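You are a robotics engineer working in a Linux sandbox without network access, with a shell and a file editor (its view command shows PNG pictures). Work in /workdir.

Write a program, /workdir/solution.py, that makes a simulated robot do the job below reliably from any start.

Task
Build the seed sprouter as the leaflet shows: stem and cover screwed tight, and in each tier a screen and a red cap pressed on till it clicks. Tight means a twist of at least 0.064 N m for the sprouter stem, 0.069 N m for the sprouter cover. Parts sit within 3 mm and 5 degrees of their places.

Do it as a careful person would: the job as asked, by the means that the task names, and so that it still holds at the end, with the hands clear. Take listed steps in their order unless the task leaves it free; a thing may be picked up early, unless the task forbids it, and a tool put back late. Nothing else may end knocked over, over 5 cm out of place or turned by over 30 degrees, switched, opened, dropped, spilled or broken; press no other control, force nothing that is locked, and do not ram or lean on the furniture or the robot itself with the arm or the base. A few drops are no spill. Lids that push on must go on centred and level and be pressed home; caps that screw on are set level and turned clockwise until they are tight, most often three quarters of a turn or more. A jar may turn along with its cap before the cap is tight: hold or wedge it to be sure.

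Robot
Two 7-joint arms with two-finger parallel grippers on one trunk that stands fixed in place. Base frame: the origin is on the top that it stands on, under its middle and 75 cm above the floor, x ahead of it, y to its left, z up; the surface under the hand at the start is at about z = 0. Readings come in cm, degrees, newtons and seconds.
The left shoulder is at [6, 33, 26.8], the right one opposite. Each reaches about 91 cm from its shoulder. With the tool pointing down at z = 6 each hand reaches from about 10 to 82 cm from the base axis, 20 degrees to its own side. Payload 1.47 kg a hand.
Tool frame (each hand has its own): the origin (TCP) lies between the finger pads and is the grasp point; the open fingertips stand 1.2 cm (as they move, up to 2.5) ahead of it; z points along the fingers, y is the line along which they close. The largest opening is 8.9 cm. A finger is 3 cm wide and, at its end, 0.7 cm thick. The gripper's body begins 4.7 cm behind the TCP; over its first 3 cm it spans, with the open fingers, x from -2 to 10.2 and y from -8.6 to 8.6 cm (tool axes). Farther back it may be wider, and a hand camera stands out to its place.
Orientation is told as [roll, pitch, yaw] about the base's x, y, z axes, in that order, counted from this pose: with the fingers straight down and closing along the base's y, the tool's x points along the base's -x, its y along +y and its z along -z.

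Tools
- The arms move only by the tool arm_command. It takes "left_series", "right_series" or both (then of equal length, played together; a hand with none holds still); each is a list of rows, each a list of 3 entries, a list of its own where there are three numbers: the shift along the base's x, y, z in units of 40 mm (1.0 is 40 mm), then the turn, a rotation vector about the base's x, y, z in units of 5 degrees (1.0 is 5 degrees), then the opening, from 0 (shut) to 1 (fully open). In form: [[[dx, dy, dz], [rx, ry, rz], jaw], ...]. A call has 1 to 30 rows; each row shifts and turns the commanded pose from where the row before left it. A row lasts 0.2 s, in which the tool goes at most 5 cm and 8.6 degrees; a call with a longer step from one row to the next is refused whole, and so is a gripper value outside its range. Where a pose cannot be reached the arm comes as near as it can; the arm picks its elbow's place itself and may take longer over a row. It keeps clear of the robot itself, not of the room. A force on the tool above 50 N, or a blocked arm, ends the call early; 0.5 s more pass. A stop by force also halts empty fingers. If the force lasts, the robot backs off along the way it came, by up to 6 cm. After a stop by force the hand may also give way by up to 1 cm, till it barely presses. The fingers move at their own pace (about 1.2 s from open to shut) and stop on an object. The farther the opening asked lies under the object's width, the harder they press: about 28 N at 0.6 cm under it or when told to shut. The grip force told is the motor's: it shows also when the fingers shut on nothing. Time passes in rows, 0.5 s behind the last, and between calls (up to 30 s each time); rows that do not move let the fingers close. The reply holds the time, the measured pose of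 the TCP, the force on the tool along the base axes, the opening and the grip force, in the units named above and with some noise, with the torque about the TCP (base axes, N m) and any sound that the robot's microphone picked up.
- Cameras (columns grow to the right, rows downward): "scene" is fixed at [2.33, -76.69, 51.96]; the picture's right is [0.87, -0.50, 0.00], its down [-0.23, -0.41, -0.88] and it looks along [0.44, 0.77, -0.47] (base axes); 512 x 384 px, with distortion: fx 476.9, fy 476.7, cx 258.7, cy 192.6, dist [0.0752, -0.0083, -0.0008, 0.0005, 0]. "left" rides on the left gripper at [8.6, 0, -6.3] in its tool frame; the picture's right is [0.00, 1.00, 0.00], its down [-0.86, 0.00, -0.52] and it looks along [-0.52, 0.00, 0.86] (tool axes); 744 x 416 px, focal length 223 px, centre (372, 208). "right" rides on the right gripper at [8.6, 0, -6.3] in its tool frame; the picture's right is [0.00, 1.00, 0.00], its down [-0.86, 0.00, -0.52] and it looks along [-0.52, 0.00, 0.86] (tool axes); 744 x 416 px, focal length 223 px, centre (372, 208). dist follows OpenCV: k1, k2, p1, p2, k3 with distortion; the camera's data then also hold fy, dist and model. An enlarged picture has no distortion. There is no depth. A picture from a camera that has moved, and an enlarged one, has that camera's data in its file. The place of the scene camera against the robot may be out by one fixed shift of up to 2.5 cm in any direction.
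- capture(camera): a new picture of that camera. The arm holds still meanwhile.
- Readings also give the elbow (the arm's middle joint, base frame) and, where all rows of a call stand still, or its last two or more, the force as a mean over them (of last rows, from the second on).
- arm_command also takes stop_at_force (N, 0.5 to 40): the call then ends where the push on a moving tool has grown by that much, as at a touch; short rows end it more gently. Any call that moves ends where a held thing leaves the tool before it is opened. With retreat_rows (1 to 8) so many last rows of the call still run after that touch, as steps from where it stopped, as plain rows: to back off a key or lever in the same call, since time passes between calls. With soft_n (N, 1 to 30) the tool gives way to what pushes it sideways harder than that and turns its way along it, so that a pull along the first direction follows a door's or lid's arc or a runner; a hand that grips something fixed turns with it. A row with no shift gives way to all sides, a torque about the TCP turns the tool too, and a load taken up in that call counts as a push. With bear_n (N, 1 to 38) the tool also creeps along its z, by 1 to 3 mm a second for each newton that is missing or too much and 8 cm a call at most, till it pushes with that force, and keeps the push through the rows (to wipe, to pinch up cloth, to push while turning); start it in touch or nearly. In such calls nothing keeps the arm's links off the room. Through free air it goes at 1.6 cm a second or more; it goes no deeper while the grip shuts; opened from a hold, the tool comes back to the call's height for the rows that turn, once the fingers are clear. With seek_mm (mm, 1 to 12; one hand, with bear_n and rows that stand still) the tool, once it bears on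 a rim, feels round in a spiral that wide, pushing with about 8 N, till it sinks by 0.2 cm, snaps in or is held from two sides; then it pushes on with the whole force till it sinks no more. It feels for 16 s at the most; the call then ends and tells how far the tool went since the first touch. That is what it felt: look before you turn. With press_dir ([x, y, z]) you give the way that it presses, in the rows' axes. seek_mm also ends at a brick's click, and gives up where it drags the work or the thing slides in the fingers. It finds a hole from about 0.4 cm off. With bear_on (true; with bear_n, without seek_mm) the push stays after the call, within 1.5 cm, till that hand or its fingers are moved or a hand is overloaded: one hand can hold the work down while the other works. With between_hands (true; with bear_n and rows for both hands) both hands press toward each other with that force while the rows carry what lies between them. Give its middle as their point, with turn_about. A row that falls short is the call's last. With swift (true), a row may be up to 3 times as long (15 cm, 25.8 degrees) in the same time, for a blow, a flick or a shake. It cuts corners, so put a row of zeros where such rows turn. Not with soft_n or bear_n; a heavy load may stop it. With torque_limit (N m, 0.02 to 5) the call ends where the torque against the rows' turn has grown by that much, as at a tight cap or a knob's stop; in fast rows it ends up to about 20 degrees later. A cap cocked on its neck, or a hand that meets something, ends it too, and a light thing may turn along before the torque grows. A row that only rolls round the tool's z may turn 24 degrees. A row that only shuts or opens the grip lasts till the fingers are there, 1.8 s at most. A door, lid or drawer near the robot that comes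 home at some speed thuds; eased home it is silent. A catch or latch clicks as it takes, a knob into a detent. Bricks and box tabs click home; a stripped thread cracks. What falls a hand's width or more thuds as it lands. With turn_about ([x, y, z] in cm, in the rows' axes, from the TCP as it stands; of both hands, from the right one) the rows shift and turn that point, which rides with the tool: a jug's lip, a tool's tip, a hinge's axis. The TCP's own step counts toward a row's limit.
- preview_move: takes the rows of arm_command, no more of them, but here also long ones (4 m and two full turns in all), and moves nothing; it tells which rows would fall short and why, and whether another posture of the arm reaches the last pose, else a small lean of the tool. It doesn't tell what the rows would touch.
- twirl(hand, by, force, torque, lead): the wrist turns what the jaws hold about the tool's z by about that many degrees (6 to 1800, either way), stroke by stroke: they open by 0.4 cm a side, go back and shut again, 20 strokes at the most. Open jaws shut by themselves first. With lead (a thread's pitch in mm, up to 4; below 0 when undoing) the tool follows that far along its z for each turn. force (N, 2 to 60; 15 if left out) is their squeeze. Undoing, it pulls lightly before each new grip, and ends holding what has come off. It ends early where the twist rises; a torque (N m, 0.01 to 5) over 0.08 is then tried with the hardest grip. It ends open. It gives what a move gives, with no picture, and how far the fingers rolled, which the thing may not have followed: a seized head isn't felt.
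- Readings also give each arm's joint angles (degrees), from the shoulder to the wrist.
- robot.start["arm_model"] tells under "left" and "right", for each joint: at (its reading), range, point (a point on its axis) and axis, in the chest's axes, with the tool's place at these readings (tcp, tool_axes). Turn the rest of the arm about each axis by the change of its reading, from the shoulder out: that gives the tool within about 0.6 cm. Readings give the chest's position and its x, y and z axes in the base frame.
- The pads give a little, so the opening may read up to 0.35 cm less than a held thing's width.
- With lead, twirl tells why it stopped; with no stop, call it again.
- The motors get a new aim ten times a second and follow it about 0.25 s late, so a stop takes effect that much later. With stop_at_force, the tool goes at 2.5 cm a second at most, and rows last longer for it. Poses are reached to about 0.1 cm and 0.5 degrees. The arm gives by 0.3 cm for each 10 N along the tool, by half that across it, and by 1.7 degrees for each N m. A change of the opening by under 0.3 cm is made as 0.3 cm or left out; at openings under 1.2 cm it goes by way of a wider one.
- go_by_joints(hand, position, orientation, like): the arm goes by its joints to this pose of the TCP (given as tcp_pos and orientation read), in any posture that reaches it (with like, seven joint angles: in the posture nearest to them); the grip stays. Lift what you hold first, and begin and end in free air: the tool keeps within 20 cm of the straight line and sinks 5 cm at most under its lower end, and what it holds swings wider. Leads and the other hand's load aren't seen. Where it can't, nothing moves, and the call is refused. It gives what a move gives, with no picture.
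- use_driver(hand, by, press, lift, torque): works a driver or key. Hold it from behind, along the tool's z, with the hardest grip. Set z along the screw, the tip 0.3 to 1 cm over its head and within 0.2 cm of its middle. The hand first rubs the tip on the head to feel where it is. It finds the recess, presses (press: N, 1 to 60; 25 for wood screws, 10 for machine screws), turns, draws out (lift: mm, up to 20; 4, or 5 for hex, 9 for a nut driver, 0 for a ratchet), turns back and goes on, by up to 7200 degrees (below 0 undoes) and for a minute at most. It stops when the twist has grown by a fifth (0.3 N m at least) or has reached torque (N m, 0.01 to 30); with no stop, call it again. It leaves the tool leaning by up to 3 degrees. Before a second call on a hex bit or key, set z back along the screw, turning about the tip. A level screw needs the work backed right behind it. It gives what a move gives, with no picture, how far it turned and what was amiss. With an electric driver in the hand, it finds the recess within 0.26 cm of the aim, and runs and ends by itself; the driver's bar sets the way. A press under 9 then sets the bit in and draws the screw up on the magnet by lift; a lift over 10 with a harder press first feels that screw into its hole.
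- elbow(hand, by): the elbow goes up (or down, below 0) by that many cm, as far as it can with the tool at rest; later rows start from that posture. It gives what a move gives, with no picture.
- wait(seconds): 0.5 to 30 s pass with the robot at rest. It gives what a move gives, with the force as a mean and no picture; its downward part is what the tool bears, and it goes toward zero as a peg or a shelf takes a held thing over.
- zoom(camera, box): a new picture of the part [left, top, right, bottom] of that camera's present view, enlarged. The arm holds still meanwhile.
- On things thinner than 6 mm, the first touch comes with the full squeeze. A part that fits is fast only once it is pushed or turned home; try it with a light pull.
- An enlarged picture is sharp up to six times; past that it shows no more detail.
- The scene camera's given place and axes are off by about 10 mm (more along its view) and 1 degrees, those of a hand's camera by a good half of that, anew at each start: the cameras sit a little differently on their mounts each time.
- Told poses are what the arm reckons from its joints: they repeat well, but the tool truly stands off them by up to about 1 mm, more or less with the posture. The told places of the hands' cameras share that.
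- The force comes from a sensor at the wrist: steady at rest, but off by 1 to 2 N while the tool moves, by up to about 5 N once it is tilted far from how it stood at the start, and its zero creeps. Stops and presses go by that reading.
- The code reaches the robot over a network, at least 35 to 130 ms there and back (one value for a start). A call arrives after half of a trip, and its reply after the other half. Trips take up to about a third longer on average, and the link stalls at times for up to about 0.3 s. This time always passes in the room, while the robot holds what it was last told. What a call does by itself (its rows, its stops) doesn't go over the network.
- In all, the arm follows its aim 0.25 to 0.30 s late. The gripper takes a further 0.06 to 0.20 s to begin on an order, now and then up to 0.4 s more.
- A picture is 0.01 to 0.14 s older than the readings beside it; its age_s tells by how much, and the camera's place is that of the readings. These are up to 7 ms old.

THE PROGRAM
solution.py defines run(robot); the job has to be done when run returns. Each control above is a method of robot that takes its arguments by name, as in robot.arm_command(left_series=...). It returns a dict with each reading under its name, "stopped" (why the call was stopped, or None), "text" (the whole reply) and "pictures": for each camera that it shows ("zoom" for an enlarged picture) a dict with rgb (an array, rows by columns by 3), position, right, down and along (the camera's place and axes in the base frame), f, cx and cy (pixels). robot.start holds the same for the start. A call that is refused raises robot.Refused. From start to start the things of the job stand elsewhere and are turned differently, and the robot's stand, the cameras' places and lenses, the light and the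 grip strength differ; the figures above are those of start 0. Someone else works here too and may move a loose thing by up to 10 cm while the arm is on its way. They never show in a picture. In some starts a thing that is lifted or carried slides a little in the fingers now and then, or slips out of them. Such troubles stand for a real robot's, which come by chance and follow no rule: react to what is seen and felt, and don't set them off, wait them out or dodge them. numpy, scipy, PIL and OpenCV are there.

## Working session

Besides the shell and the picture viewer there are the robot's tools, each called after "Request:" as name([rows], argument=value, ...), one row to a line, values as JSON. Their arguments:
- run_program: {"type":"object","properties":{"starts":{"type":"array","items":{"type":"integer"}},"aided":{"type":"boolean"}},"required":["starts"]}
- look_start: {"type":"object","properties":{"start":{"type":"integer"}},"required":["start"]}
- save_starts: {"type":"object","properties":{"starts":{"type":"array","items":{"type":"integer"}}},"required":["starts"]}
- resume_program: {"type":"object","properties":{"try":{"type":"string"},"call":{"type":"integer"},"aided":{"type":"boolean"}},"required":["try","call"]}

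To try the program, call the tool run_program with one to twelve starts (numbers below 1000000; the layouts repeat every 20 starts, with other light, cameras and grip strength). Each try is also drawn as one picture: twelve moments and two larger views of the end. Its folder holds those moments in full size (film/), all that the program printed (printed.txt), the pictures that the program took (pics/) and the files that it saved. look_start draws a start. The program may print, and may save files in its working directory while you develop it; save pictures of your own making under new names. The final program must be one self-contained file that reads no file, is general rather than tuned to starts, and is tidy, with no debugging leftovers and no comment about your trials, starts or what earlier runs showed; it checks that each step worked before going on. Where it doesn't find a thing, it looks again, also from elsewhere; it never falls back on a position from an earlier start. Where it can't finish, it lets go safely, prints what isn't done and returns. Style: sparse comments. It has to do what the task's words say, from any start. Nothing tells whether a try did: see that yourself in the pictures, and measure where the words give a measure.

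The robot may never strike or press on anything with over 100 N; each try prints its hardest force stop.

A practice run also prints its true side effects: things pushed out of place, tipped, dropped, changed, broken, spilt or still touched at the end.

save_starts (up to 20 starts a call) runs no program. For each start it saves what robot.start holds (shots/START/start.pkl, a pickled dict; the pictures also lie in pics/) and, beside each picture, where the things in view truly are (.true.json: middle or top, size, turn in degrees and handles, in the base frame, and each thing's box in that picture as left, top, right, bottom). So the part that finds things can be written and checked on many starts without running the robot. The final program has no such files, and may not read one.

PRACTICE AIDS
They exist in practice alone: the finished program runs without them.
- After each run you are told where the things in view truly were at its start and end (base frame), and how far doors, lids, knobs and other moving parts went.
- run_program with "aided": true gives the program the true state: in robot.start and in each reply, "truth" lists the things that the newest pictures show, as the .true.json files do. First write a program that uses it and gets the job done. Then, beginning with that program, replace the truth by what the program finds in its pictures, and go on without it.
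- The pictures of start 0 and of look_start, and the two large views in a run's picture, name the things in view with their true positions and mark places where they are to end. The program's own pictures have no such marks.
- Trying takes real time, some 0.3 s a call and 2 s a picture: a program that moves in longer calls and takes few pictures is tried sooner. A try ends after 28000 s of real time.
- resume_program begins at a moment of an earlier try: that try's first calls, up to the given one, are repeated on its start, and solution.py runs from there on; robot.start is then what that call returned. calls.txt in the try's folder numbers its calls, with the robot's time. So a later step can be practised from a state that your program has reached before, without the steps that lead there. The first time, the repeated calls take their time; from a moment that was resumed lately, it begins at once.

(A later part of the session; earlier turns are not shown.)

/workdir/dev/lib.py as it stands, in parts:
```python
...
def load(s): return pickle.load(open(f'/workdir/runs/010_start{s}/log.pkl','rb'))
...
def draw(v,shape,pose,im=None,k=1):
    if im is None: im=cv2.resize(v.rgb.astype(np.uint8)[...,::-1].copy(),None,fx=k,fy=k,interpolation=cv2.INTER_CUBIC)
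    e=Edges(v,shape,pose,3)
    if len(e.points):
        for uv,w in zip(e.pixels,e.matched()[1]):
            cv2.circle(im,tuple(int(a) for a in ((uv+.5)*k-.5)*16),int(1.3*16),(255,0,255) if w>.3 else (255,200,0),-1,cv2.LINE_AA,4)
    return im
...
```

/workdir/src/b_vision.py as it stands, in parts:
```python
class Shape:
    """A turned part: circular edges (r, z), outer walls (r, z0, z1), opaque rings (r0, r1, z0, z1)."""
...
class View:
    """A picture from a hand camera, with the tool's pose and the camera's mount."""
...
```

```bash
cd /workdir && sed -n 261,700p src/f_job.py; cat dev/z_dev.py dev/build.sh dev/ctx.sh
```

```text
        if not arm.move(raised(pose @ grasp, 1.5), 2.0, BUMP):
            arm.move(raised(pose @ grasp, -0.8), 0.15, 4)
        arm.release(arm.width + 1.2)
        arm.rise()
        return pose

    def hand_over(self, giver):
        """The other hand takes the rod by its upper end, in line with it."""
        taker = self.other(giver)
        kind, given = giver.load
        hold, shape = HOLDS[kind], SHAPES[kind]
        turn = frame(axes=pointing(-90 * giver.side, -45)) @ inv(given)
        taken = max((hold.grasp(side) for side in (0, 180)), key=lambda grasp: -(turn @ grasp)[2, 0])
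        points = self.bench.obstacles(0)

        def rating(pose):
            return min(min(arm.ease(pose @ grasp), room(pose @ grasp, 3, points) - 2)
                       for arm, grasp in ((giver, given), (taker, taken)))

        spots = [(x, y, z) for z in (10, 13) for y in (0, -10, 10, -20, 20) for x in range(25, 52, 5)]
        pose = first_good([shifted(turn, spot - apply(turn, UP * hold.tip)) for spot in spots], rating)
        back = pose[:3, 2] * (shape.height - hold.tip + 2.0)
        self.go(giver, pose @ given)
        giver.approach(pose @ given, 2.0)
        taker.grip(hold.width + 0.8)
        taker.travel(shifted(pose @ taken, back + pose[:3, 2] * 8))
        taker.approach(shifted(pose @ taken, back), 2.0)
        seen = measure([taker.look(pose, shape)], kind, pose, freedom((0.25, 0.25, 0.25), (3, 3, 3)), 0.3)
        shift = apply(seen, UP * (hold.tip + 0.3)) - apply(pose, UP * (hold.tip + 0.3))
        pose = shifted(pose, shift - pose[:3, 2] * (shift @ pose[:3, 2]))
        taker.move(shifted(pose @ taken, back))
        taker.move(shifted(pose @ taken, pose[:3, 2] * -0.9), 0.15, 3)
        taker.move(shifted(taker.aim, pose[:3, 2] * 0.3))
        if abs(taker.grip(0) - hold.width) > 0.3:
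            taker.release(hold.opening)
            taker.move(shifted(taker.aim, back))
            raise Trouble(f"the {taker.name} hand missed the {kind}")
        taker.load = kind, hold.grasp()
        giver.release(ROD_OPENING)
        giver.move(shifted(giver.aim, giver.aim[:3, 2] * -6), 1.5)
        giver.move(shifted(giver.aim, [0, 10 * giver.side, 4]))
        return taker

    def fetch(self, kind, pose):
        """Gives the arm that holds the part, ready to set it in place."""
        for _ in range(3):
            arm, grasp, onward = self.choose_grasp(kind, pose)
            self.pick(arm, kind, pose, grasp)
            if not onward:
                pose = self.inspect(kind, self.put_down(arm))
            elif is_lying(pose):
                return self.hand_over(arm)
            else:
                if kind not in MARKED:
                    arm.load = kind, HOLDS[kind].grasp(self.best_side(arm, kind))
                return arm
        raise Trouble(f"the {kind} could not be brought to a good spot")

    def best_side(self, arm, kind):
        """Where the camera goes, in the part's frame, when a round part is set in place."""
        return 0 if kind == "cap" else bearing(self.bench.base[:3, 3] - arm.shoulder) - TO_ROBOT + 90 * arm.side

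    # Building

    def insert(self, arm):
        """Lines the held part up over its place and lowers it until it rests. Gives how far above its seat."""
        bench = self.bench
        kind, grasp = arm.load
        if kind in ("stem", "cap"):
            hover, beyond = 3.5, 0
        else:
            hover, beyond = STEM_TOP + 1.5 - bench.seat(kind), 8.6 if kind == "cover" else 10
        sighting = raised(bench.place(kind) @ grasp, hover)
        sighting = shifted(sighting, -beyond * heading(camera_side(sighting)))
        self.go(arm, sighting)
        for _ in range(3):
            arm.approach(sighting, 2.0)
            view = self.sight_stack(arm)
            if kind in ("screen", "cap"):
                self.sight_spigot(view)
            place = bench.place(kind)
            if beyond:
                arm.approach(raised(place @ grasp, hover), 2.0)
            goal = place @ self.in_hand(arm)
            if room(goal, HOLDS[kind].opening, bench.obstacles(place[2, 3])) < -0.1:
                raise Trouble(f"the {kind} has slid too far in the fingers")
            arm.move(raised(goal, hover))
            arm.move(raised(goal, -0.6), 0.25 if kind in MARKED else 0.15, 6)
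            for seeks_left in (2, 1, 0):
                height = arm.pose[2, 3] - goal[2, 3]
                if height < HOLDS[kind].slack:
                    return height
                if seeks_left:
                    arm.seek()
            arm.move(raised(arm.aim, hover - height), 1.0)
        raise Trouble(f"the {kind} does not go into its place")

    def press_until_click(self, arm, forces):
        for force in forces:
            if not arm.clicked:
                arm.move(raised(arm.aim, -0.5 - 0.05 * force), 0.15, force)
        self.fastened = arm.clicked

    def push_cap(self, pose):
        """Presses a cap that sits on its spigot with the shut fingertips."""
        tool = raised(frame(pose[:3, 3], self.bench.place("cap")[:3, :3]), CAP.height - HOLDS["cap"].tip)
        tool = tool @ HOLDS["cap"].grasp()
        arm = max(self.arms, key=lambda arm: arm.ease(tool) + 0.5 * (not arm.parked))
        self.go(arm, tool)
        arm.grip(0)
        arm.approach(raised(tool, 1.5), 2.0)
        arm.clicked = False
        arm.move(raised(tool, -1), 0.15, 5)
        self.press_until_click(arm, (20, 30, 40))
        return arm

    def screw_tight(self, arm, kind, tool):
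        arm.approach(tool, 0.5)
        for _ in range(6):
            stopped = arm.call("twirl", hand=arm.name, by=1800, lead=THREAD_LEAD, torque=TWIST)["stopped"]
            arm.aim, arm.opening = arm.pose, arm.width
            if stopped:
                self.fastened = "torque asked for" in stopped
                break
        arm.grip(HOLDS[kind].opening)

    def install(self, kind, found):
        """Brings a part home, from the table or from where it was found on the stack. Gives the arm used."""
        hold, place = HOLDS[kind], self.bench.place(kind)
        if found is not None and kind == "cap" and lean(found) < 15 and apart(found, place) < 0.5:
            return self.push_cap(found)
        if found is not None and kind in THREADED:
            arm = max(self.arms, key=lambda arm: (not arm.parked))
            tool = raised(place, found[2, 3] - place[2, 3]) @ hold.grasp(self.best_side(arm, kind))
            self.go(arm, tool)
            arm.grip(hold.opening)
            self.screw_tight(arm, kind, tool)
            return arm
        arm = self.fetch(kind, self.inspect(kind, self.bench.take(kind)) if found is None else found)
        grasp, arm.clicked = arm.load[1], False
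        height = self.insert(arm)
        arm.load = None
        try:
            if kind == "cap":
                self.press_until_click(arm, (13, 20))
        finally:
            arm.grip(hold.opening)
        if kind in THREADED:
            self.screw_tight(arm, kind, raised(self.bench.place(kind), height) @ grasp)
        return arm

    def on_stack(self, kind, arm=None):
        """The pose of the part that is due next, if it is on the stack at all."""
        place, shape = self.bench.place(kind), SHAPES[kind]
        views = self.look_down(place, shape, arm=arm)
        guesses = [raised(place, z) for z in ((0, 1.3) if kind == "screen" else (0,))]
        pose, match = max((fit(views, shape, guess, freedom((0.2, 0.2, 0.3), (1, 1, 0))) for guess in guesses),
                          key=lambda found: found[1])
        if kind == "tier":
            return find_mark(views[0], kind, pose) if match > 0.25 else None
        if match > 0.45:
            return pose
        if kind == "cap":
            floor = self.bench.place("screen")
            return locate_cap(self.look_down(floor, SCREEN, (-5, 5)), apply(floor, UP * 1.1), 5.5)
        return None

    def is_home(self, kind, pose):
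        if pose is None or kind in ("stem", "cap", "cover") and not self.fastened:
            return False
        place = self.bench.place(kind)
        turn = wrap(bearing(pose[:3, 0]) - bearing(place[:3, 0]))
        return difference(pose, place)[0] < 0.6 and lean(pose) < 4 and (kind != "tier" or abs(turn) < 2.5)

    def clear_hands(self):
        for arm in sorted(self.arms, key=lambda arm: arm.load is not None):
            arm.rise()
        for arm in self.arms:
            if arm.load and arm.width > 0.7:
                self.put_down(arm)
            arm.load = None

    def add(self, kind):
        self.fastened, found, setbacks = False, None, 0
        for attempt in range(TRIES):
            try:
                if attempt and found is None:
                    self.clear_hands()
                    self.take_stock(self.sweep(SWEEP_SHIFTS[setbacks % 3]))
                    setbacks += 1
                    found = self.on_stack(kind)
                if not self.is_home(kind, found):
                    arm = self.install(kind, found)
                    arm.move(raised(arm.aim, 3), 0.8)
                    found = self.on_stack(kind, arm)
                if self.is_home(kind, found):
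                    if kind == "tier":
                        self.bench.facing = bearing(found[:3, 0])
                    return self.bench.stack.append(kind)
                print(f"The {kind} is not home yet.")
            except Trouble as trouble:
                print(f"Looking again: {trouble}.")
                found = None
        raise Trouble(f"the {kind} could not be fitted")

    def leave(self):
        for step in [self.clear_hands] + [arm.park for arm in self.arms]:
            try:
                step()
            except Trouble as trouble:
                print(f"While leaving: {trouble}.")


def run(robot):
    job = Job(robot)
    try:
        job.prepare()
        for kind in SEQUENCE:
            job.add(kind)
        print("The sprouter is built.")
    except Trouble as trouble:
        done = len(job.bench.stack) if job.bench else 0
        print(f"Stopped: {trouble}. Not fitted: {', '.join(SEQUENCE[done:])}.")
    job.leave()


# ---- development hooks ----
import pickle as _pk, time as _tm, re as _re, traceback as _tb
np.set_printoptions(precision=2, suppress=True, linewidth=200)
_LOG = dict(views=[], fits=[], events=[])
_OUT = open("dev.txt", "w")
_STATE = dict(truth=[], calls=0, t=0, depth=0)
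_NAMES = dict(base="sprouter base", stem="sprouter stem", tier="sprouter tier", screen="seed screen", cap="siphon cap", cover="sprouter cover")
def _say(*a):
    print(f"{_STATE['calls']:4d} {_STATE['t']:6.1f}", *a, file=_OUT, flush=True)
_call = Arm.call
def _dcall(self, control, **k):
    _STATE['calls'] += 1
    try:
        r = _call(self, control, **k)
    except Trouble as t:
        _say("REFUSED", control, t); raise
    _STATE['t'] = r.get('time', _STATE['t'])
    if r.get('truth') is not None and control == "zoom": _STATE['truth'] = r['truth']
    if control != "zoom":
        extra = [l for l in r['text'].split('\n') if l and not l.startswith(('left_', 'right_', 'chest', 'time', 'left joints', 'right joints'))]
        opts = {a: b for a, b in k.items() if a in ('stop_at_force', 'bear_n', 'seek_mm', 'by', 'torque', 'torque_limit')}
        n = len(k.get(self.name + '_series', []))
        _say(" ", self.name[0], control[:5], n, opts or '', self.reading('tcp_pos'), self.reading('orientation'), 'F', self.reading('contact_force'), 'w', self.width,
             *(['q', self.reading('joint angles').round()] if control == 'go_by_joints' else []), *(['>>', _re.sub(r'stopped in row (\d+) .\w+ hand.: the force on the tool changed by as much.*?tool got', r'TOUCH\1', ' | '.join(extra))] if extra else []))
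    return r
Arm.call = _dcall
_zoom = Arm.zoom
def _dzoom(self, box):
    v = _zoom(self, box)
    v.n = len(_LOG['views'])
    _LOG['views'].append(dict(jpg=cv2.imencode('.png', v.rgb.astype(np.uint8))[1], f=v.f, c=v.centre + .5, tool=v.tool, mount=v.mount, w=v.opening, arm=self.name,
                              truth=_STATE['truth'], call=_STATE['calls'], who=[f.name for f in _tb.extract_stack()[-7:-1] if not f.name.startswith('_')]))
    v.truth = _STATE['truth']
    return v
Arm.zoom = _dzoom
_fit = fit
def _kind(shape):
    return next((k for k, s in SHAPES.items() if s is shape), 'stack')
def _err(kind, pose, truth):
    k = 'base' if kind == 'stack' else kind
    c = middle_of(pose, SHAPES[k]) if k != 'base' else apply(pose, UP * 2.1)
    ts = [t for t in truth or [] if t['name'] == _NAMES[k]]
    if not ts: return ''
    t = min(ts, key=lambda t: norm(c - t['centre']))
    return f"err {c - t['centre']} true {t['centre']} yaw {t['yaw']} tilt {t['tilt']}"
def fit(views, shape, guess, spread):
    pose, match = _fit(views, shape, guess, spread)
    who = [f.name for f in _tb.extract_stack()[:-1]]
    if not any(w in who for w in ('find_parts', 'find_discs', 'best_fit', 'locate_cap')):
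        kind = _kind(shape)
        _LOG['fits'].append(dict(views=[v.n for v in views], kind=kind, shape=(shape.circles, shape.walls, shape.rings), guess=guess, spread=spread, pose=pose, match=match, who=who[-6:]))
        w = [x for x in who if not x.startswith('_') and x not in ('measure', '<genexpr>')][-1]
        _say('FIT', len(_LOG['fits']) - 1, w, kind, 'v', [v.n for v in views], f'm {match:.2f}', 'd', (pose - guess)[:3, 3], f'turn {difference(pose, guess)[1]:.1f}', _err(kind, pose, views[-1].truth))
    return pose, match
def _trace(owner, name, show=None):
    f = getattr(owner, name) if owner else globals()[name]
    def _w(*a, **k):
        if owner: _say('==', name, *[getattr(x, 'name', x) for x in a[1:] if isinstance(x, (str, Arm))])
        try:
            r = f(*a, **k)
        except Trouble as t:
            if not getattr(t, 'said', 0): _say('TROUBLE', name, t); t.said = 1
            raise
        if show: _say('  ->', name, show(r, a))
        return r
    if owner: setattr(owner, name, _w)
    else: globals()[name] = _w
for _n in ('add', 'pick', 'put_down', 'hand_over', 'insert', 'clear_hands', 'push_cap', 'screw_tight', 'leave', 'take_stock', 'on_stack'):
    if hasattr(Job, _n): _trace(Job, _n)
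_trace(None, 'calibrate', lambda r, a: f'n {len(a[0])} mount {(inv(CAMERA) @ r[0])[:3, 3]} base {r[1][:3, 3]} misfit {r[2]:.2f}')
_trace(None, 'find_mark', lambda r, a: None if r is None else f'{a[1]} v {a[0].n} dir {bearing(r[:3, 0]) % 360:.1f}')
_trace(None, 'locate_cap', lambda r, a: None if r is None else f'v {[v.n for v in a[0]]} lean {lean(r):.0f} dir {bearing(r[:3, 2]):.1f} ' + _err('cap', r, a[0][-1].truth))
_trace(None, 'find_parts', lambda r, a: (r[0][:3, 3], {k: [middle_of(p, SHAPES[k])[:2].round(1).tolist() for p in v] for k, v in r[1].items()}))
_leave = Job.leave
def _dleave(self):
    _leave(self)
    if self.bench and _STATE['truth']: self.take_stock(self.sweep()); _leave(self)
Job.leave = _dleave
_run = run
def run(robot):
    t0 = _tm.process_time()
    try:
        _run(robot)
    except Exception:
        _say('EXC', _tb.format_exc()); print(_tb.format_exc()[-300:])
    finally:
        print('calls', _STATE['calls'], 'pics', len(_LOG['views']), 'cpu', round(_tm.process_time() - t0), 't', _STATE['t'])
        _pk.dump(_LOG, open('log.pkl', 'wb'))
#!/bin/bash
cd /workdir
cat src/*.py > solution.py
if [ "$1" != final ]; then cat dev/z_dev.py >> solution.py; fi
python3 -m pyflakes solution.py 2>/dev/null; python3 -c "exec(open('solution.py').read())" && wc -l solution.py
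#!/bin/bash
# ctx.sh run pattern before after [max]
grep -n -m${5:-1} -B${3:-6} -A${4:-1} -E "$2" runs/$1/dev.txt | cut -d: -f2- | sed -E 's/^[0-9]+-//; s/ +/ /g' | cut -c1-230
```

```bash
cd /workdir && for s in 0 1 2 3 5 9 10 14 15 16 18 24; do echo "--- $s"; cut -c1-260 runs/015_start$s/printed.txt | head -30; done; ls runs/015_start0; ls runs/015_start0/pics | head -3; du -sh runs; df -h /workdir | tail -1
```

```text
--- 0
Looking again: the cap is not where it was expected.
The cap is not home yet.
The sprouter is built.
calls 462 pics 98 cpu 52 t 1232.3
--- 1
Looking again: the tier is not where it was expected.
The cap is not home yet.
Looking again: the screen's spigot or hole does not show.
Looking again: the left arm fell short of its aim.
Looking again: the left arm fell short of its aim.
Looking again: the left arm fell short of its aim.
Looking again: the left arm fell short of its aim.
Looking again: the left arm fell short of its aim.
Looking again: the left arm fell short of its aim.
Stopped: the cap could not be fitted. Not fitted: cap, tier, screen, cap, cover.
calls 367 pics 107 cpu 87 t 841.8
--- 2
Looking again: the screen is not where it was expected.
Looking again: the left hand met something on its way.
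The cap is not home yet.
The cap is not home yet.
Looking again: the right hand met something on its way.
Looking again: the right hand met something on its way.
The cap is not home yet.
Looking again: go_by_joints was refused: it found no way there; nothing moved.
The cover is not home yet.
The cover is not home yet.
The cover is not home yet.
The cover is not home yet.
The cover is not home yet.
Stopped: the cover could not be fitted. Not fitted: cover.
calls 593 pics 128 cpu 82 t 2459.1
--- 3
Looking again: the tier's spigot or hole does not show.
Looking again: the tier's spigot or hole does not show.
Looking again: the tier's spigot or hole does not show.
Looking again: the tier's spigot or hole does not show.
Looking again: the tier's spigot or hole does not show.
Looking again: the tier's spigot or hole does not show.
Stopped: the tier could not be fitted. Not fitted: tier, screen, cap, tier, screen, cap, tier, screen, cap, cover.
calls 270 pics 74 cpu 53 t 668.1
--- 5
The cap is not home yet.
The sprouter is built.
calls 413 pics 85 cpu 43 t 1105.8
--- 9
The cap is not home yet.
Looking again: go_by_joints was refused: it found no way there; nothing moved.
Looking again: go_by_joints was refused: it found no way there; nothing moved.
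Looking again: go_by_joints was refused: it found no way there; nothing moved.
Looking again: go_by_joints was refused: it found no way there; nothing moved.
Looking again: go_by_joints was refused: it found no way there; nothing moved.
Looking again: go_by_joints was refused: it found no way there; nothing moved.
Stopped: the tier could not be fitted. Not fitted: tier, screen, cap, tier, screen, cap, cover.
calls 264 pics 74 cpu 63 t 649.5
--- 10
Looking again: the screen's spigot or hole does not show.
Looking again: the screen's spigot or hole does not show.
Looking again: the screen's spigot or hole does not show.
Looking again: stopped in row 5 (left hand): the held thing left the tool; the commanded pose is now the measured one.
Looking again: the screen's spigot or hole does not show.
Looking again: the screen's spigot or hole does not show.
Looking again: the screen's spigot or hole does not show.
Stopped: the screen could not be fitted. Not fitted: screen, cap, tier, screen, cap, cover.
calls 288 pics 83 cpu 65 t 694.2
--- 14
The cap is not home yet.
The cap is not home yet.
The cap is not home yet.
The cap is not home yet.
The cap is not home yet.
The cap is not home yet.
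The sprouter is built.
calls 464 pics 87 cpu 40 t 1302.2
--- 15
Looking again: the left arm fell short of its aim.
Looking again: the left arm fell short of its aim.
Looking again: the left arm fell short of its aim.
Looking again: the left arm fell short of its aim.
Looking again: the left arm fell short of its aim.
Looking again: the left arm fell short of its aim.
Stopped: the cap could not be fitted. Not fitted: cap, tier, screen, cap, cover.
calls 347 pics 98 cpu 78 t 807.4
--- 16
Looking again: go_by_joints was refused: it found no way there; nothing moved.
Looking again: go_by_joints was refused: it found no way there; nothing moved.
Looking again: go_by_joints was refused: it found no way there; nothing moved.
Looking again: go_by_joints was refused: it found no way there; nothing moved.
Looking again: go_by_joints was refused: it found no way there; nothing moved.
Looking again: go_by_joints was refused: it found no way there; nothing moved.
Stopped: the screen could not be fitted. Not fitted: screen, cap, tier, screen, cap, cover.
calls 282 pics 75 cpu 80 t 714.7
--- 18
The cap is not home yet.
The sprouter is built.
calls 419 pics 87 cpu 45 t 1141.8
--- 24
Looking again: go_by_joints was refused: it found no way there; nothing moved.
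Looking again: go_by_joints was refused: it found no way there; nothing moved.
Looking again: go_by_joints was refused: it found no way there; nothing moved.
Stopped: the base could not be measured. Not fitted: stem, tier, screen, cap, tier, screen, cap, tier, screen, cap, cover.
calls 58 pics 24 cpu 19 t 105.9
calls.txt
dev.txt
film
film.png
log.pkl
pics
printed.txt
solution.py
000_left.json
000_left.png
000_right.json
1.9G	runs
/dev/vda        252G  3.3G   78G   5% /
```

```bash
cd /workdir && cat dev/lib.py; cat dev/plan.py; python3 - <<'E'
import pickle
s=pickle.load(open('shots/0/start.pkl','rb'))
print(s.keys())
print(s['arm_model'])
E
```

```text
import pickle,sys,glob,time,os
exec(''.join(open(f).read() for f in sorted(glob.glob('/workdir/src/[a-c]_*.py'))))
np.set_printoptions(precision=3,suppress=True,linewidth=170)
STARTS=[0,2,4,6,7,8,9,11,12,13,16,17]
def load(s): return pickle.load(open(f'/workdir/runs/010_start{s}/log.pkl','rb'))
def mkview(l,mount=CAMERA,off=None):
    p=l['pic']; R=np.array([p['right'],p['down'],p['along']]).T@inv(CAMERA[:3,:3]); R=Rotation.from_matrix(R).as_matrix()
    pos=l['pose'][0] if off is None else p['position']-off-R@CAMERA[:3,3]
    return View(p,frame(pos,R),mount,l.get('w',8.9))
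def draw(v,shape,pose,im=None,k=1):
    if im is None: im=cv2.resize(v.rgb.astype(np.uint8)[...,::-1].copy(),None,fx=k,fy=k,interpolation=cv2.INTER_CUBIC)
    e=Edges(v,shape,pose,3)
    if len(e.points):
        for uv,w in zip(e.pixels,e.matched()[1]):
            cv2.circle(im,tuple(int(a) for a in ((uv+.5)*k-.5)*16),int(1.3*16),(255,0,255) if w>.3 else (255,200,0),-1,cv2.LINE_AA,4)
    return im
def mont(ims,nc,out='/tmp/v/a.png'):
    ims=list(ims); h=max(i.shape[0] for i in ims); w=max(i.shape[1] for i in ims)
    M=np.zeros((h*((len(ims)+nc-1)//nc),w*nc,3),np.uint8)
    for k,i in enumerate(ims): M[k//nc*h:k//nc*h+i.shape[0],k%nc*w:k%nc*w+i.shape[1]]=i
    cv2.imwrite(out,M)
def offs(L,h): return np.mean([l['pic']['position']-mkview(l).eye[:3,3] for l in L[:-1] if l['h']==h],0)
def rzfit(items,circ,reach=3,its=4,fix=None):
    # items: (view,pose,rings); refine one circle (r,z)
    r,z=circ
    for it in range(its):
        A=[];b=[];W=[]
        for v,pose,rings in items:
            e=Edges(v,Shape([(r,z)],rings=rings),pose,reach)
            if not len(e.points): continue
            o,w=e.matched(reach/2 if it<2 else 1); J=e.jacobian(pose[:3,3])[:,:3]@pose[:3,:3]
            rad=unit(apply(inv(pose),e.points)*[1,1,0]); A.append(np.c_[(J*rad).sum(1),J[:,2]]); b.append(o); W.append(w)
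        A,b,W=map(np.concatenate,(A,b,W)); reg=np.diag([1e9 if fix=='r' else 1,1e9 if fix=='z' else 1])
        d=np.linalg.solve(A.T*W@A+reg,A.T*W@b); r+=d[0]; z+=d[1]
    return round(float(r),3),round(float(z),3),'share',round(float(W.mean()),2),'n',len(W),'rms',round(float(np.sqrt((W*(b-A@d)**2).sum()/W.sum())),2)
if os.path.exists('/workdir/dev/mounts.pkl'): MOUNT=pickle.load(open('/workdir/dev/mounts.pkl','rb'))
def looks(kind):
    for s in STARTS:
        for l in load(s):
            if l['name'].startswith(kind+'_'): yield s,l,mkview(l,*MOUNT[s,l['h']])
import glob,pickle,time,json,sys
exec(''.join(open(f).read() for f in sorted(glob.glob('/workdir/src/*.py'))))
np.set_printoptions(precision=1,suppress=True)
N={"sprouter base":'base',"sprouter stem":'stem',"sprouter tier":'tier',"seed screen":'screen',"siphon cap":'cap',"sprouter cover":'cover'}
class R: pass
def world(s):
    things=[]
    for f in glob.glob(f'/workdir/shots/{s}/pics/*.true.json'):
        for t in json.load(open(f))['things']:
            if not any(t['name']==u['name'] and norm(np.subtract(t['centre'],u['centre']))<1 for u in things): things.append(t)
    bx=[t for t in things if t['name']=='sprouter base'][0]['centre'][0]
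    b=Board.__new__(Board); b.low=np.array([bx-10,-38.]); b.high=np.array([bx+20,38.])
    be=Bench(b,frame([bx,0,.9])); be.parts={k:[] for k in HOLDS}
    for t in things:
        k=N.get(t['name'])
        if k in HOLDS:
            c=np.array(t['centre'])
            be.parts[k].append(lying(c,t['yaw']+90,CAP) if k=='cap' else frame(c-UP*SHAPES[k].height/2,spin(UP*(t['yaw']-90))))
    return be
for s in range(20):
    r=R(); r.start=pickle.load(open(f'/workdir/shots/{s}/start.pkl','rb')); j=Job(r); j.bench=be=world(s); out=[]; t0=time.time()
    j.inspect=lambda k,p:p; j.hand_over=lambda a:a
    def pick(arm,kind,pose,grasp):
        opening=opening_for(kind,pose)
        t=pose@grasp; pts=be.obstacles(pose[2,3] if kind!='cap' else middle_of(pose,CAP)[2]-.8); arm.load=kind,grasp; arm.aim=t
        o=f"{kind[:2]}{arm.name[0].upper()} e{arm.ease(t):.1f} r{room(t,opening,pts):.1f}"
        if kind in('tier','screen'): o+=f" p{arm.ease(be.place(kind)@grasp):.1f} s{wrap(camera_side(grasp)):.0f}"
        out.append(o)
    j.pick=pick; j.go=lambda *a:None
    for a in j.arms:
        a.move=lambda *a,**k:False; a.rise=lambda:None; a.grip=lambda o:1.6
    pd=j.put_down
    def put(arm):
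        p=pd(arm); out.append(f"PUT{p[:2,3]}"); return p
    j.put_down=put
    for kind in SEQUENCE:
        try:
            if be.parts[kind]:
                j.fetch(kind,be.take(kind))
            else: out.append('none')
        except Trouble as t: out.append('!!'+str(t))
        be.stack.append(kind)
    print(s,f'{time.time()-t0:.0f}s',' | '.join(out))
dict_keys(['stopped', 'text', 'time', 'left_tcp_pos', 'left_orientation', 'left_contact_force', 'left_torque', 'left_grip_width', 'left_finger_force', 'left_joint angles', 'left_elbow', 'right_tcp_pos', 'right_orientation', 'right_contact_force', 'right_torque', 'right_grip_width', 'right_finger_force', 'right_joint angles', 'right_elbow', 'chest position', 'chest axes', 'pictures', 'arm_model'])
{'left': {'at': [-90.79, -20.77, 65.72, 118.65, 19.98, 71.26, 146.83], 'range': [[-175.0, 175.0], [-116.0, 118.0], [-175.0, 175.0], [-3.0, 181.0], [-175.0, 175.0], [-95.0, 178.0], [-175.0, 175.0]], 'point': [[6.0, 33.0, 0.0], [6.0, 33.0, 0.0], [6.14, 22.61, 27.4], [10.9, 24.69, 28.16], [41.46, 41.51, 24.09], [41.46, 41.51, 24.09], [47.83, 45.67, 14.4]], 'axis': [[0.0, 0.0, -1.0], [-0.9999, -0.0137, 0.0], [-0.0049, 0.3547, -0.935], [-0.4228, 0.8466, 0.3233], [-0.7929, -0.5183, 0.3204], [-0.5473, 0.8369, -0.0004], [-0.001, -0.0002, 1.0]], 'slides': [False, False, False, False, False, False, False], 'tcp': [47.84, 45.67, -0.58], 'tool_axes': [[-1.0, -0.0003, -0.001], [-0.0003, 1.0, 0.0002], [0.001, 0.0002, -1.0]]}, 'right': {'at': [36.81, -9.34, 3.09, 106.77, 0.5, 82.5, -140.11], 'range': [[-175.0, 175.0], [-116.0, 118.0], [-175.0, 175.0], [-3.0, 181.0], [-175.0, 175.0], [-95.0, 178.0], [-175.0, 175.0]], 'point': [[6.0, -33.0, 0.0], [6.0, -33.0, 0.0], [2.19, -35.85, 28.91], [6.16, -32.52, 29.77], [32.99, -10.09, 33.02], [32.99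, -10.09, 33.02], [38.83, -5.22, 23.32]], 'axis': [[0.0, 0.0, 1.0], [-0.5991, 0.8007, 0.0], [-0.13, -0.0973, 0.9867], [-0.6408, 0.7676, -0.0088], [0.7619, 0.6346, -0.1295], [-0.64, 0.7684, -0.0001], [0.0009, 0.0006, -1.0]], 'slides': [False, False, False, False, False, False, False], 'tcp': [38.85, -5.22, 8.34], 'tool_axes': [[-1.0, 0.0018, -0.0009], [0.0018, 1.0, 0.0006], [0.0009, 0.0006, -1.0]]}}
```

```bash
cd /workdir && echo "== 15"; dev/ctx.sh 015_start15 "TROUBLE" 10 1 1; echo "== 1"; dev/ctx.sh 015_start1 "TROUBLE.*fell short" 8 1 1; echo "== 9"; dev/ctx.sh 015_start9 "REFUSED" 8 1 1; echo "== 16"; dev/ctx.sh 015_start16 "REFUSED" 8 1 1; echo "== 2"; dev/ctx.sh 015_start2 "REFUSED" 8 1 1; echo "== 24"; dev/ctx.sh 015_start24 "REFUSED" 12 1 1
```

```text
== 15
 191 470.9 FIT 42 on_stack screen v [46] m 0.45 d [ 0.12 -0.16 -0.4 ] turn 0.6 err [ 0.12 -0.22 0.94] true [35.0, 0.2, 8.3] yaw -89.0 tilt 0
 191 470.9 == add cap
 192 473.8 r go_by 0 [ 26.15 -26.62 23.02] [ 0. 22.2 -60.2] F [-0.1 -0.5 0.2] w 8.88 q [ -18. -47. 11. 154. 25. 88. -135.]
 194 476.1 r arm_c 4 [ 34.88 -21.71 23. ] [ 0. 22.1 -60.1] F [ 0.1 -0.5 0.6] w 8.88
 195 476.1 -> locate_cap v [47, 48] lean 90 dir 4.1 err [0.1 0.19 0.1 ] true [29.5, -23.9, 1.7] yaw -86.0 tilt 90
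 195 476.1 == pick left cap
 196 481.8 r go_by 0 [ 24.99 -55.07 35.04] [ 0. -0.1 89.7] F [ 0.3 -0.2 0.3] w 8.88 q [-48. -36. -1. 129. -0. 87. 41.]
 197 486.3 l go_by 0 [ 28.01 -23.88 23.02] [ 0.2 -0.2 3.9] F [-0.3 0.3 -0.2] w 8.84 q [ 67. 28. 3. 79. -2. 73. -106.]
 198 488.1 l arm_c 1 [ 28.02 -23.86 23.01] [ 0.2 -0.2 4. ] F [-0.1 0.6 -0.1] w 2.74
 7} [ 27.99 -23.85 19.44] [ 0.2 -0.1 4. ] F [-0.4 0.6 -0.4] w 2.74 >> left hand out of reach, approached as far as the arm can: row 3 (row 3: the arm would meet the other arm; short by 1.8 cm and 0.0 degrees)
 199 490.3 TROUBLE pick the left arm fell short of its aim
 199 490.3 == clear_hands
== 1
== 9
 168 439.9 == add tier
 169 443.3 r go_by 0 [ 25.06 -54.94 35.01] [-0.1 -0.1 90. ] F [0.8 0.2 0.3] w 8.88 q [-48. -36. -1. 129. -0. 87. 41.]
 170 447.6 l go_by 0 [24.34 33.07 22.92] [ 0. 22. 60.] F [-0.6 -0.2 0.5] w 2.67 q [ -8. -48. -9. 154. 9. 88. -134.]
 171 449.5 l arm_c 1 [24.37 33.07 22.95] [ 0. 22. 60.] F [-0.5 -0.1 0.5] w 8.88
 172 449.5 FIT 34 inspect tier v [39] m 0.53 d [-0.25 0.1 0.01] turn 0.5 err [-0.07 0.22 -0.12] true [23.8, 32.4, 2.2] yaw 12.0 tilt 8
 172 449.5 -> find_mark tier v 39 dir 281.9
 172 449.5 == pick right tier
 173 454.3 l go_by 0 [24.98 55.05 35. ] [ -0.1 -0.2 -90. ] F [-0.2 -0.4 0.4] w 8.88 q [-49. -36. -0. 129. -0. 88. 41.]
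 174 454.3 REFUSED go_by_joints go_by_joints was refused: it found no way there; nothing moved
 it found no way there; nothing moved
== 16
 200 535.4 l arm_c 5 [36.3 0.13 13.45] [ 0.1 24. 5.6] F [ 0.1 -0.1 0.1] w 3.6
 200 535.4 == on_stack tier left
 201 537.0 l arm_c 5 [36.29 0.18 22.98] [ 0.1 24. 5.6] F [ 0.1 -0.2 0. ] w 3.6
 202 539.8 l go_by 0 [33.55 1.53 23. ] [ 0. 22. 120.] F [-0.8 -0.2 0.3] w 3.6 q [ 8. -29. 37. 146. 36. 42. -39.]
 203 541.5 l arm_c 1 [33.58 1.53 23.04] [ 0.1 22.1 120.1] F [-0.6 -0.2 0.5] w 8.87
 204 541.5 FIT 38 on_stack tier v [45] m 0.47 d [ 0.09 0.07 -0.02] turn 0.6 err [ 0.09 0.06 -0.02] true [35.0, 0.0, 8.4] yaw -90.0 tilt 0
 204 541.5 -> find_mark tier v 45 dir 180.4
 204 541.5 == add screen
 205 541.5 REFUSED go_by_joints go_by_joints was refused: it found no way there; nothing moved
 205 541.5 == clear_hands
== 2
 500 1159.4 l go_by 0 [31.05 1.8 23. ] [ 0.2 21.9 120.2] F [0.2 1. 0.3] w 0.0 q [ 10. -34. 37. 149. 38. 44. -38.]
 501 1161.4 l arm_c 1 [31.08 1.79 23.04] [ 0.2 22. 120.2] F [0.4 0.7 0.2] w 8.88
 502 1161.4 FIT 73 on_stack cap v [112] m 0.91 d [-0.13 0.13 0.13] turn 0.0 err [0.03 0.01 0.13] true [31.4, -0.1, 11.5] yaw 27.0 tilt 0
 502 1161.4 == add cover
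 503 1164.2 l go_by 0 [23.04 15.24 23.03] [-0.2 21.9 30.1] F [0.2 0.5 0.2] w 8.88 q [ 12. -39. 14. 149. 26. 84. -135.]
 504 1164.2 FIT 74 inspect cover v [113] m 0.85 d [-0.01 0.03 -0.11] turn 0.3 err [ 0.11 -0.05 0.08] true [22.1, 15.6, 2.1] yaw -88.0 tilt 6
 504 1164.2 == pick right cover
 505 1168.6 l go_by 0 [25.02 55.01 35.06] [ 0.2 0. -89.7] F [0.1 0.4 0. ] w 8.88 q [-49. -36. -0. 129. 0. 87. 41.]
 506 1168.6 REFUSED go_by_joints go_by_joints was refused: it found no way there; nothing moved
 it found no way there; nothing moved
== 24
 4 12.4 l go_by 0 [36.01 3.33 31.76] [ -0.1 14.1 -89.9] F [-0.1 0.1 0.4] w 8.89 q [ 44. -2. 6. 104. -9. 90. 141.]
 6 16.0 l go_by 0 [24.99 55. 35.01] [ -0.2 0.1 -90. ] F [-0.1 0.3 0. ] w 8.89 q [-48. -36. -1. 129. -0. 87. 41.]
 7 18.3 r go_by 0 [ 36.01 -25.18 31.81] [-0.1 14. 89.9] F [-0.2 -0.1 0. ] w 8.89 q [ 30. -29. -4. 129. -14. 86. 118.]
 9 20.5 r go_by 0 [36.06 -3.24 31.78] [ 0. 14. 90.1] F [-0.2 -0.2 -0.1] w 8.89 q [ 44. -2. 6. 104. -9. 89. 141.]
 11 28.7 r go_by 0 [ 32.62 -15.65 22.98] [ -0.1 -19.8 100. ] F [-0.1 0.1 0.2] w 8.89 q [-11. -39. 27. 148. 38. 72. 76.]
 12 28.7 FIT 0 calibrate base v [4] m 0.74 d [ 0.18 0.43 -2.23] turn 1.2 err [-0.06 1.09 -0.79] true [30.0, 0.0, 3.0] yaw -90.0 tilt 0
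 13 31.3 r go_by 0 [24.43 8.44 22.99] [ 0. 15. 124.9] F [ 0.2 -0.2 0.1] w 8.89 q [ 59. 4. 13. 111. -13. 74. 132.]
 14 31.3 FIT 1 calibrate base v [5] m 0.63 d [ 0.1 -0.38 -2.7 ] turn 0.9 err [-0.14 0.29 -1.26] true [30.0, 0.0, 3.0] yaw -90.0 tilt 0
 15 33.3 r go_by 0 [29.25 0.61 22.98] [ -0.2 28.1 -175. ] F [0. 0. 0.2] w 8.89 q [ 62. -21. 3. 144. -32. 47. 80.]
 16 33.3 FIT 2 calibrate base v [6] m 0.69 d [ 0.16 -0.65 -2.78] turn 0.7 err [-0.08 0.03 -1.34] true [30.0, 0.0, 3.0] yaw -90.0 tilt 0
 17 37.0 r go_by 0 [27.02 -6.78 22.94] [ 0. 21.8 -110.2] F [-0.3 0.1 0.1] w 8.89 q [ 8. -51. 34. 156. 46. 58. -56.]
 18 37.0 FIT 3 calibrate base v [7] m 0.65 d [ 0.02 -0.78 -2.72] turn 0.8 err [-0.21 -0.11 -1.27] true [30.0, 0.0, 3.0] yaw -90.0 tilt 0
 19 37.0 REFUSED go_by_joints go_by_joints was refused: it found no way there; nothing moved
 20 39.9 r go_by 0 [ 25.02 -55.04 35. ] [ 0. -0.2 90. ] F [0.2 0. 0. ] w 8.89 q [-48. -36. -1. 129. -0. 88. 41.]
```

```bash
cd /workdir && head -c 1500 runs/015_start9/calls.txt; echo; grep -n -i -B2 -A2 "refus" runs/015_start9/calls.txt | head -20 | cut -c1-300
```

```text
1 4.4 s go_by_joints
2 6.9 s go_by_joints
3 7.1 s zoom
4 9.3 s go_by_joints
5 9.5 s zoom
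6 13.1 s go_by_joints
7 15.5 s go_by_joints
8 15.7 s zoom
9 17.9 s go_by_joints
10 18.1 s zoom
11 26.0 s go_by_joints
12 26.1 s zoom
13 28.8 s go_by_joints
14 28.9 s zoom
15 31.0 s go_by_joints
16 31.1 s zoom
17 34.8 s go_by_joints
18 34.9 s zoom
19 37.4 s go_by_joints
20 37.5 s zoom
21 40.5 s go_by_joints
22 40.6 s zoom
23 45.3 s go_by_joints
24 47.1 s go_by_joints
25 47.2 s zoom
26 50.0 s go_by_joints
27 50.1 s zoom
28 52.2 s go_by_joints
29 52.3 s zoom
30 56.0 s go_by_joints
31 56.1 s zoom
32 58.6 s go_by_joints
33 58.7 s zoom
34 61.6 s go_by_joints
35 61.8 s zoom
36 72.9 s go_by_joints
37 73.0 s zoom
38 74.8 s go_by_joints
39 76.4 s arm_command
40 80.4 s arm_command
41 80.5 s zoom
42 81.7 s arm_command
43 86.8 s arm_command
44 88.3 s arm_command
45 90.0 s arm_command
46 91.9 s arm_command
47 93.8 s go_by_joints
48 97.7 s arm_command
49 97.8 s zoom
50 98.1 s zoom
51 99.3 s arm_command
52 104.6 s arm_command
53 105.9 s arm_command
54 107.0 s arm_command
55 177.4 s twirl
56 178.7 s arm_command
57 180.4 s arm_command
58 182.1 s arm_command
59 183.6 s go_by_joints
60 185.5 s arm_command
61 185.6 s zoom
62 188.0 s go_by_joints
63 188.2 s zoom
64 189.7 s go_by_joints
65 191.4 s arm_command
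66 198.6 s arm_command
67 198.7 s zoom
68 199.9 s arm_command
69 203.0 s arm_command
70 204.3 s arm_command
71 206.0 s arm_command
72 208.3 s arm_command
73 211.7 s go_by_joints
74 214.1 s arm_command
75 2
```

```bash
cd /workdir && for s in 0 5 14 18; do echo "== $s"; grep -E "twirl" runs/015_start$s/dev.txt | sed -E 's/ +/ /g' | cut -c1-520; done; grep -l -i "torque_limit" runs/*/solution.py
```

```text
== 0
 57 168.3 r twirl 0 {'by': 1800, 'torque': 0.11} [35.06 -0.04 12.2 ] [-0.3 -0.4 77.8] F [0.1 0.2 0.1] w 2.16 >> fingers rolled: 960.0 | strokes: 6
 58 191.8 r twirl 0 {'by': 1800, 'torque': 0.11} [35.06 -0.06 12.13] [ 0.1 0.3 -163.5] F [0. 0.1 0.1] w 2.16 >> fingers rolled: 109.0 | strokes: 3 | stopped: the twist at the wrist rose to the torque asked for
 442 1108.5 l twirl 0 {'by': 1800, 'torque': 0.11} [35.23 -0.14 17.39] [ 0.4 -0.3 -19.2] F [-0.8 0.3 -0.1] w 4.48 >> fingers rolled: 1140.0 | strokes: 7
 443 1170.7 l twirl 0 {'by': 1800, 'torque': 0.11} [35.24 -0.13 17.11] [ -0.2 -0.4 -19.4] F [-0.3 0. -0.6] w 4.48 >> fingers rolled: 900.0 | strokes: 6
 444 1195.8 l twirl 0 {'by': 1800, 'torque': 0.11} [35.23 -0.11 17.02] [-0.3 -0.4 42. ] F [-0.3 0. -0.6] w 4.45 >> fingers rolled: 133.0 | strokes: 3 | stopped: the twist at the wrist rose to the torque asked for
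== 5
 55 177.7 l twirl 0 {'by': 1800, 'torque': 0.11} [34.98 0.03 11.91] [ 0.1 -0.3 90. ] F [ 0.1 -0.1 0. ] w 2.16 >> fingers rolled: 1071.0 | strokes: 8 | stopped: the twist at the wrist rose to the torque asked for
 393 971.2 l twirl 0 {'by': 1800, 'torque': 0.11} [34.97 -0.04 17.15] [ 0.7 -0.1 -18.9] F [-0.2 -0.2 0.2] w 4.48 >> fingers rolled: 1140.0 | strokes: 7
 394 1035.5 l twirl 0 {'by': 1800, 'torque': 0.11} [34.94 -0.04 16.95] [ 0.3 -0.2 -19.1] F [ 0. -0.2 0.3] w 4.48 >> fingers rolled: 900.0 | strokes: 6
 395 1070.7 l twirl 0 {'by': 1800, 'torque': 0.11} [35.02 -0.1 16.88] [-0.1 -0.7 71.2] F [-0.2 -0.4 0.3] w 4.52 >> fingers rolled: 168.0 | strokes: 5 | stopped: the twist at the wrist rose to the torque asked for
== 14
 56 174.3 r twirl 0 {'by': 1800, 'torque': 0.11} [34.94 -0.11 12.08] [ 0.4 0.5 78.1] F [ 0. 0.2 -0.5] w 2.16 >> fingers rolled: 960.0 | strokes: 6
 57 198.5 r twirl 0 {'by': 1800, 'torque': 0.11} [34.91 -0.06 12.01] [ -0.1 -0.6 -172.3] F [-0.1 0.2 -0.4] w 2.16 >> fingers rolled: 115.0 | strokes: 3 | stopped: the twist at the wrist rose to the torque asked for
 444 1156.1 l twirl 0 {'by': 1800, 'torque': 0.11} [35.1 0.09 16.87] [ -0.1 0. -17.7] F [-0.4 -0.1 -0.7] w 4.44 >> fingers rolled: 1140.0 | strokes: 7
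 445 1218.2 l twirl 0 {'by': 1800, 'torque': 0.11} [35.13 0.1 16.64] [ 0.4 -0.6 -18.1] F [-0.5 -0.3 -0.9] w 4.44 >> fingers rolled: 900.0 | strokes: 6
 446 1265.3 l twirl 0 {'by': 1800, 'torque': 0.11} [35.14 0.19 16.49] [ 0.5 0.1 -116. ] F [-0.7 -0.5 -0.4] w 4.44 >> fingers rolled: 265.0 | strokes: 6 | stopped: the twist at the wrist rose to the torque asked for
== 18
 56 172.1 r twirl 0 {'by': 1800, 'torque': 0.11} [35. -0.07 12.16] [ 0.3 0.2 78.2] F [0.4 0.3 0.4] w 2.16 >> fingers rolled: 960.0 | strokes: 6
 57 195.8 r twirl 0 {'by': 1800, 'torque': 0.11} [35. -0.02 12.09] [ -0.1 -0.2 -172.4] F [0.1 0.4 0.1] w 2.16 >> fingers rolled: 110.0 | strokes: 3 | stopped: the twist at the wrist rose to the torque asked for
 399 1007.6 l twirl 0 {'by': 1800, 'torque': 0.11} [34.97 -0.13 17.15] [ 0.2 -0.7 -19. ] F [-0.5 -0.3 0.6] w 4.44 >> fingers rolled: 1140.0 | strokes: 7
 400 1070.3 l twirl 0 {'by': 1800, 'torque': 0.11} [34.93 -0.15 16.95] [ 0.3 -0.4 -18.9] F [ 0. -0.1 0.5] w 4.49 >> fingers rolled: 900.0 | strokes: 6
 401 1106.5 l twirl 0 {'by': 1800, 'torque': 0.11} [34.9 -0.24 16.83] [ -0.3 1. 139.7] F [-0.4 0. 0.6] w 4.44 >> fingers rolled: 243.0 | strokes: 4 | stopped: the twist at the wrist rose to the torque asked for
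runs/014_start0/solution.py
runs/015_start0/solution.py
runs/015_start1/solution.py
runs/015_start10/solution.py
runs/015_start14/solution.py
runs/015_start15/solution.py
runs/015_start16/solution.py
runs/015_start18/solution.py
runs/015_start2/solution.py
runs/015_start24/solution.py
runs/015_start3/solution.py
runs/015_start5/solution.py
runs/015_start9/solution.py
```

```bash
cd /workdir && for r in runs/00[2-9]_start0 runs/01[1-4]_start0; do echo "== $r"; grep -i -h -E "twirl|twist|preview" $r/printed.txt $r/dev.txt 2>/dev/null | head -8 | sed -E 's/ +/ /g' | cut -c1-330; done
```

```text
== runs/002_start0
== runs/003_start0
== runs/004_start0
== runs/005_start0
== runs/006_start0
 >> stopped: the twist at the wrist rose to the torque asked for
twirl right t 89.5 [35.08, -0.01, 11.93] [0.0, 0.1, 155.6] F [-0.1, 0.1, 0.4] T [-0.01, -0.02, -0.01] w 2.16 0.0 q [30.4, 3.5, 18.3, 132.5, -1.7, 44.3, 74.3] the twist at the wrist rose to the torque asked for
== runs/007_start0
 >> stopped: the twist at the wrist rose to the torque asked for
twirl right t 129.0 [35.16, 0.0, 11.89] [0.1, 0.1, -117.8] F [0.0, 0.5, 0.2] T [-0.08, -0.01, -0.01] w 2.16 0.1 q [26.8, 3.6, 21.9, 132.5, -2.1, 44.0, -12.1] the twist at the wrist rose to the torque asked for
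 >> stopped: the twist at the wrist rose to the torque asked for
twirl right t 141.2 [35.17, -0.04, 11.86] [0.1, 0.2, -127.7] F [-0.1, 0.4, -0.3] T [-0.06, -0.02, 0.0] w 2.16 0.0 q [27.1, 3.6, 21.5, 132.6, -2.0, 43.9, -2.2] the twist at the wrist rose to the torque asked for
twirl right t 159.8 [35.55, -0.6, 11.81] [-0.3, -0.1, 135.5] F [0.0, 0.0, 0.4] T [0.0, 0.0, 0.0] w 2.16 0.0 q [29.7, 3.2, 17.9, 133.1, -1.3, 43.6, 93.1] None
twirl right t 184.1 [36.05, -0.67, 12.09] [-0.3, 0.9, 100.3] F [-0.1, 0.1, 0.1] T [-0.02, -0.01, -0.01] w 2.16 0.0 q [30.4, 3.8, 17.1, 131.7, -2.9, 45.1, 129.3] None
== runs/008_start0
== runs/009_start0
== runs/011_start0
== runs/012_start0
== runs/013_start0
twirl left t 280.0 [34.7, 0.15, 17.26] [0.4, -0.8, -20.3] F [0.3, -0.3, 0.5] T [0.03, 0.04, -0.01] w 4.48 0.1 q [24.3, -3.1, 24.7, 129.9, 0.8, 52.4, -151.8] None
== runs/014_start0
 56 165.0 r twirl 0 {'by': 1800, 'torque': 0.11} [35.02 -0.1 11.97] [ 0.3 0.1 78.3] F [ 0. 0.2 -0.1] w 2.16 >> fingers rolled: 960.0 | strokes: 6
 57 197.2 r twirl 0 {'by': 1800, 'torque': 0.11} [35.05 -0.07 11.83] [ 0. -0.1 -122. ] F [0.1 0.2 0.1] w 2.16 >> fingers rolled: 133.0 | strokes: 4 | stopped: the twist at the wrist rose to the torque asked for
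```

```bash
cd /workdir && for s in 3 10 1; do echo "== $s"; grep -E -B2 "find_mark None" runs/015_start$s/dev.txt | grep FIT | sed -E 's/ +/ /g' | cut -c1-200; done; cat >> dev/lib.py <<'E'
def runlog(name):
    L=pickle.load(open(f'/workdir/runs/{name}/log.pkl','rb')); return L
def getview(L,n):
    l=L['views'][n]; rgb=cv2.imdecode(l['jpg'],1)
    v=View(dict(rgb=rgb,f=l['f'],cx=l['c'][0],cy=l['c'][1]),l['tool'],l['mount'],l['w']); v.truth=l['truth']; v.who=l['who']; v.n=n; return v
def showfit(L,i,k=1,bare=False,w=500):
    f=L['fits'][i]; v=getview(L,f['views'][0]); k=w/max(v.size)
    im=cv2.resize(v.rgb.astype(np.uint8)[...,::-1].copy(),None,fx=k,fy=k,interpolation=cv2.INTER_AREA if k<1 else cv2.INTER_CUBIC)
    if not bare: draw(v,Shape(*f['shape']),f['pose'],im,k)
    cv2.putText(im,f"{i} {f['kind']} {f['match']:.2f}",(4,16),0,.5,(0,255,255),1); return im
E
```

```text
== 3
 77 215.7 FIT 20 in_hand tier v [24] m 0.56 d [ 0.04 -0.04 0.01] turn 0.3 err [ 0.07 -0.09 -0.07] true [35.0, 0.1, 17.2] yaw -89.0 tilt 0
 112 296.5 FIT 25 in_hand tier v [33] m 0.57 d [ 0.02 -0.04 -0.06] turn 0.1 err [ 0.04 -0.08 -0.06] true [35.0, 0.0, 17.1] yaw -90.0 tilt 0
 147 376.2 FIT 30 in_hand tier v [42] m 0.55 d [ 0.13 0.01 -0.4 ] turn 0.2 err [ 0. -0. -0.07] true [35.2, 0.0, 16.7] yaw -88.0 tilt 0
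 182 455.3 FIT 35 in_hand tier v [51] m 0.55 d [ 0.05 -0.02 -0.04] turn 0.2 err [-0.01 -0.08 -0.06] true [35.1, 0.0, 17.1] yaw -90.0 tilt 0
 217 538.0 FIT 40 in_hand tier v [60] m 0.56 d [ 0.03 -0.03 -0.08] turn 0.1 err [ 0.07 -0.03 -0.06] true [35.0, 0.0, 17.1] yaw -90.0 tilt 0
 252 622.0 FIT 45 in_hand tier v [69] m 0.56 d [ 0.04 0.02 -0.03] turn 0.2 err [ 0.03 -0.01 -0.07] true [35.1, 0.0, 17.1] yaw -90.0 tilt 0
== 10
 92 261.1 FIT 22 inspect screen v [26] m 0.82 d [ 0.06 0.01 -0.02] turn 1.0 err [ 0.02 -0.05 0.1 ] true [47.5, -15.0, 2.0] yaw -90.0 tilt 0
 197 502.4 FIT 36 inspect screen v [47] m 0.83 d [ 0.04 -0.01 -0.04] turn 0.9 err [ 0.03 -0.05 0.07] true [47.5, -15.0, 2.0] yaw -90.0 tilt 0
 211 531.6 FIT 39 inspect screen v [53] m 0.82 d [ 0.02 0.02 -0.03] turn 1.1 err [ 0. -0.02 0.09] true [47.5, -15.0, 2.0] yaw -90.0 tilt 0
 249 614.2 FIT 46 inspect screen v [66] m 0.82 d [-0. -0.05 -0.05] turn 0.8 err [ 0. -0.07 0.1 ] true [47.5, -15.0, 2.0] yaw -90.0 tilt 0
 263 642.0 FIT 49 inspect screen v [72] m 0.83 d [0.05 0.01 0. ] turn 1.2 err [ 0.02 -0.04 0.11] true [47.5, -15.0, 2.0] yaw -90.0 tilt 0
 277 669.2 FIT 52 inspect screen v [78] m 0.82 d [-0.01 0.01 0.08] turn 0.7 err [ 0. -0.06 0.09] true [47.5, -15.0, 2.0] yaw -90.0 tilt 0
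== 1
 81 233.5 FIT 19 on_stack tier v [27] m 0.32 d [-0.09 0.09 -1.01] turn 1.7 err [-10.77 -14.41 1.98] true [45.6, 14.6, 2.4] yaw 108.0 tilt 0
 218 549.1 FIT 42 inspect screen v [51] m 0.81 d [0.14 0.12 0.05] turn 0.5 err [0.04 0.01 0.07] true [49.9, -15.4, 2.0] yaw -172.0 tilt 0
```

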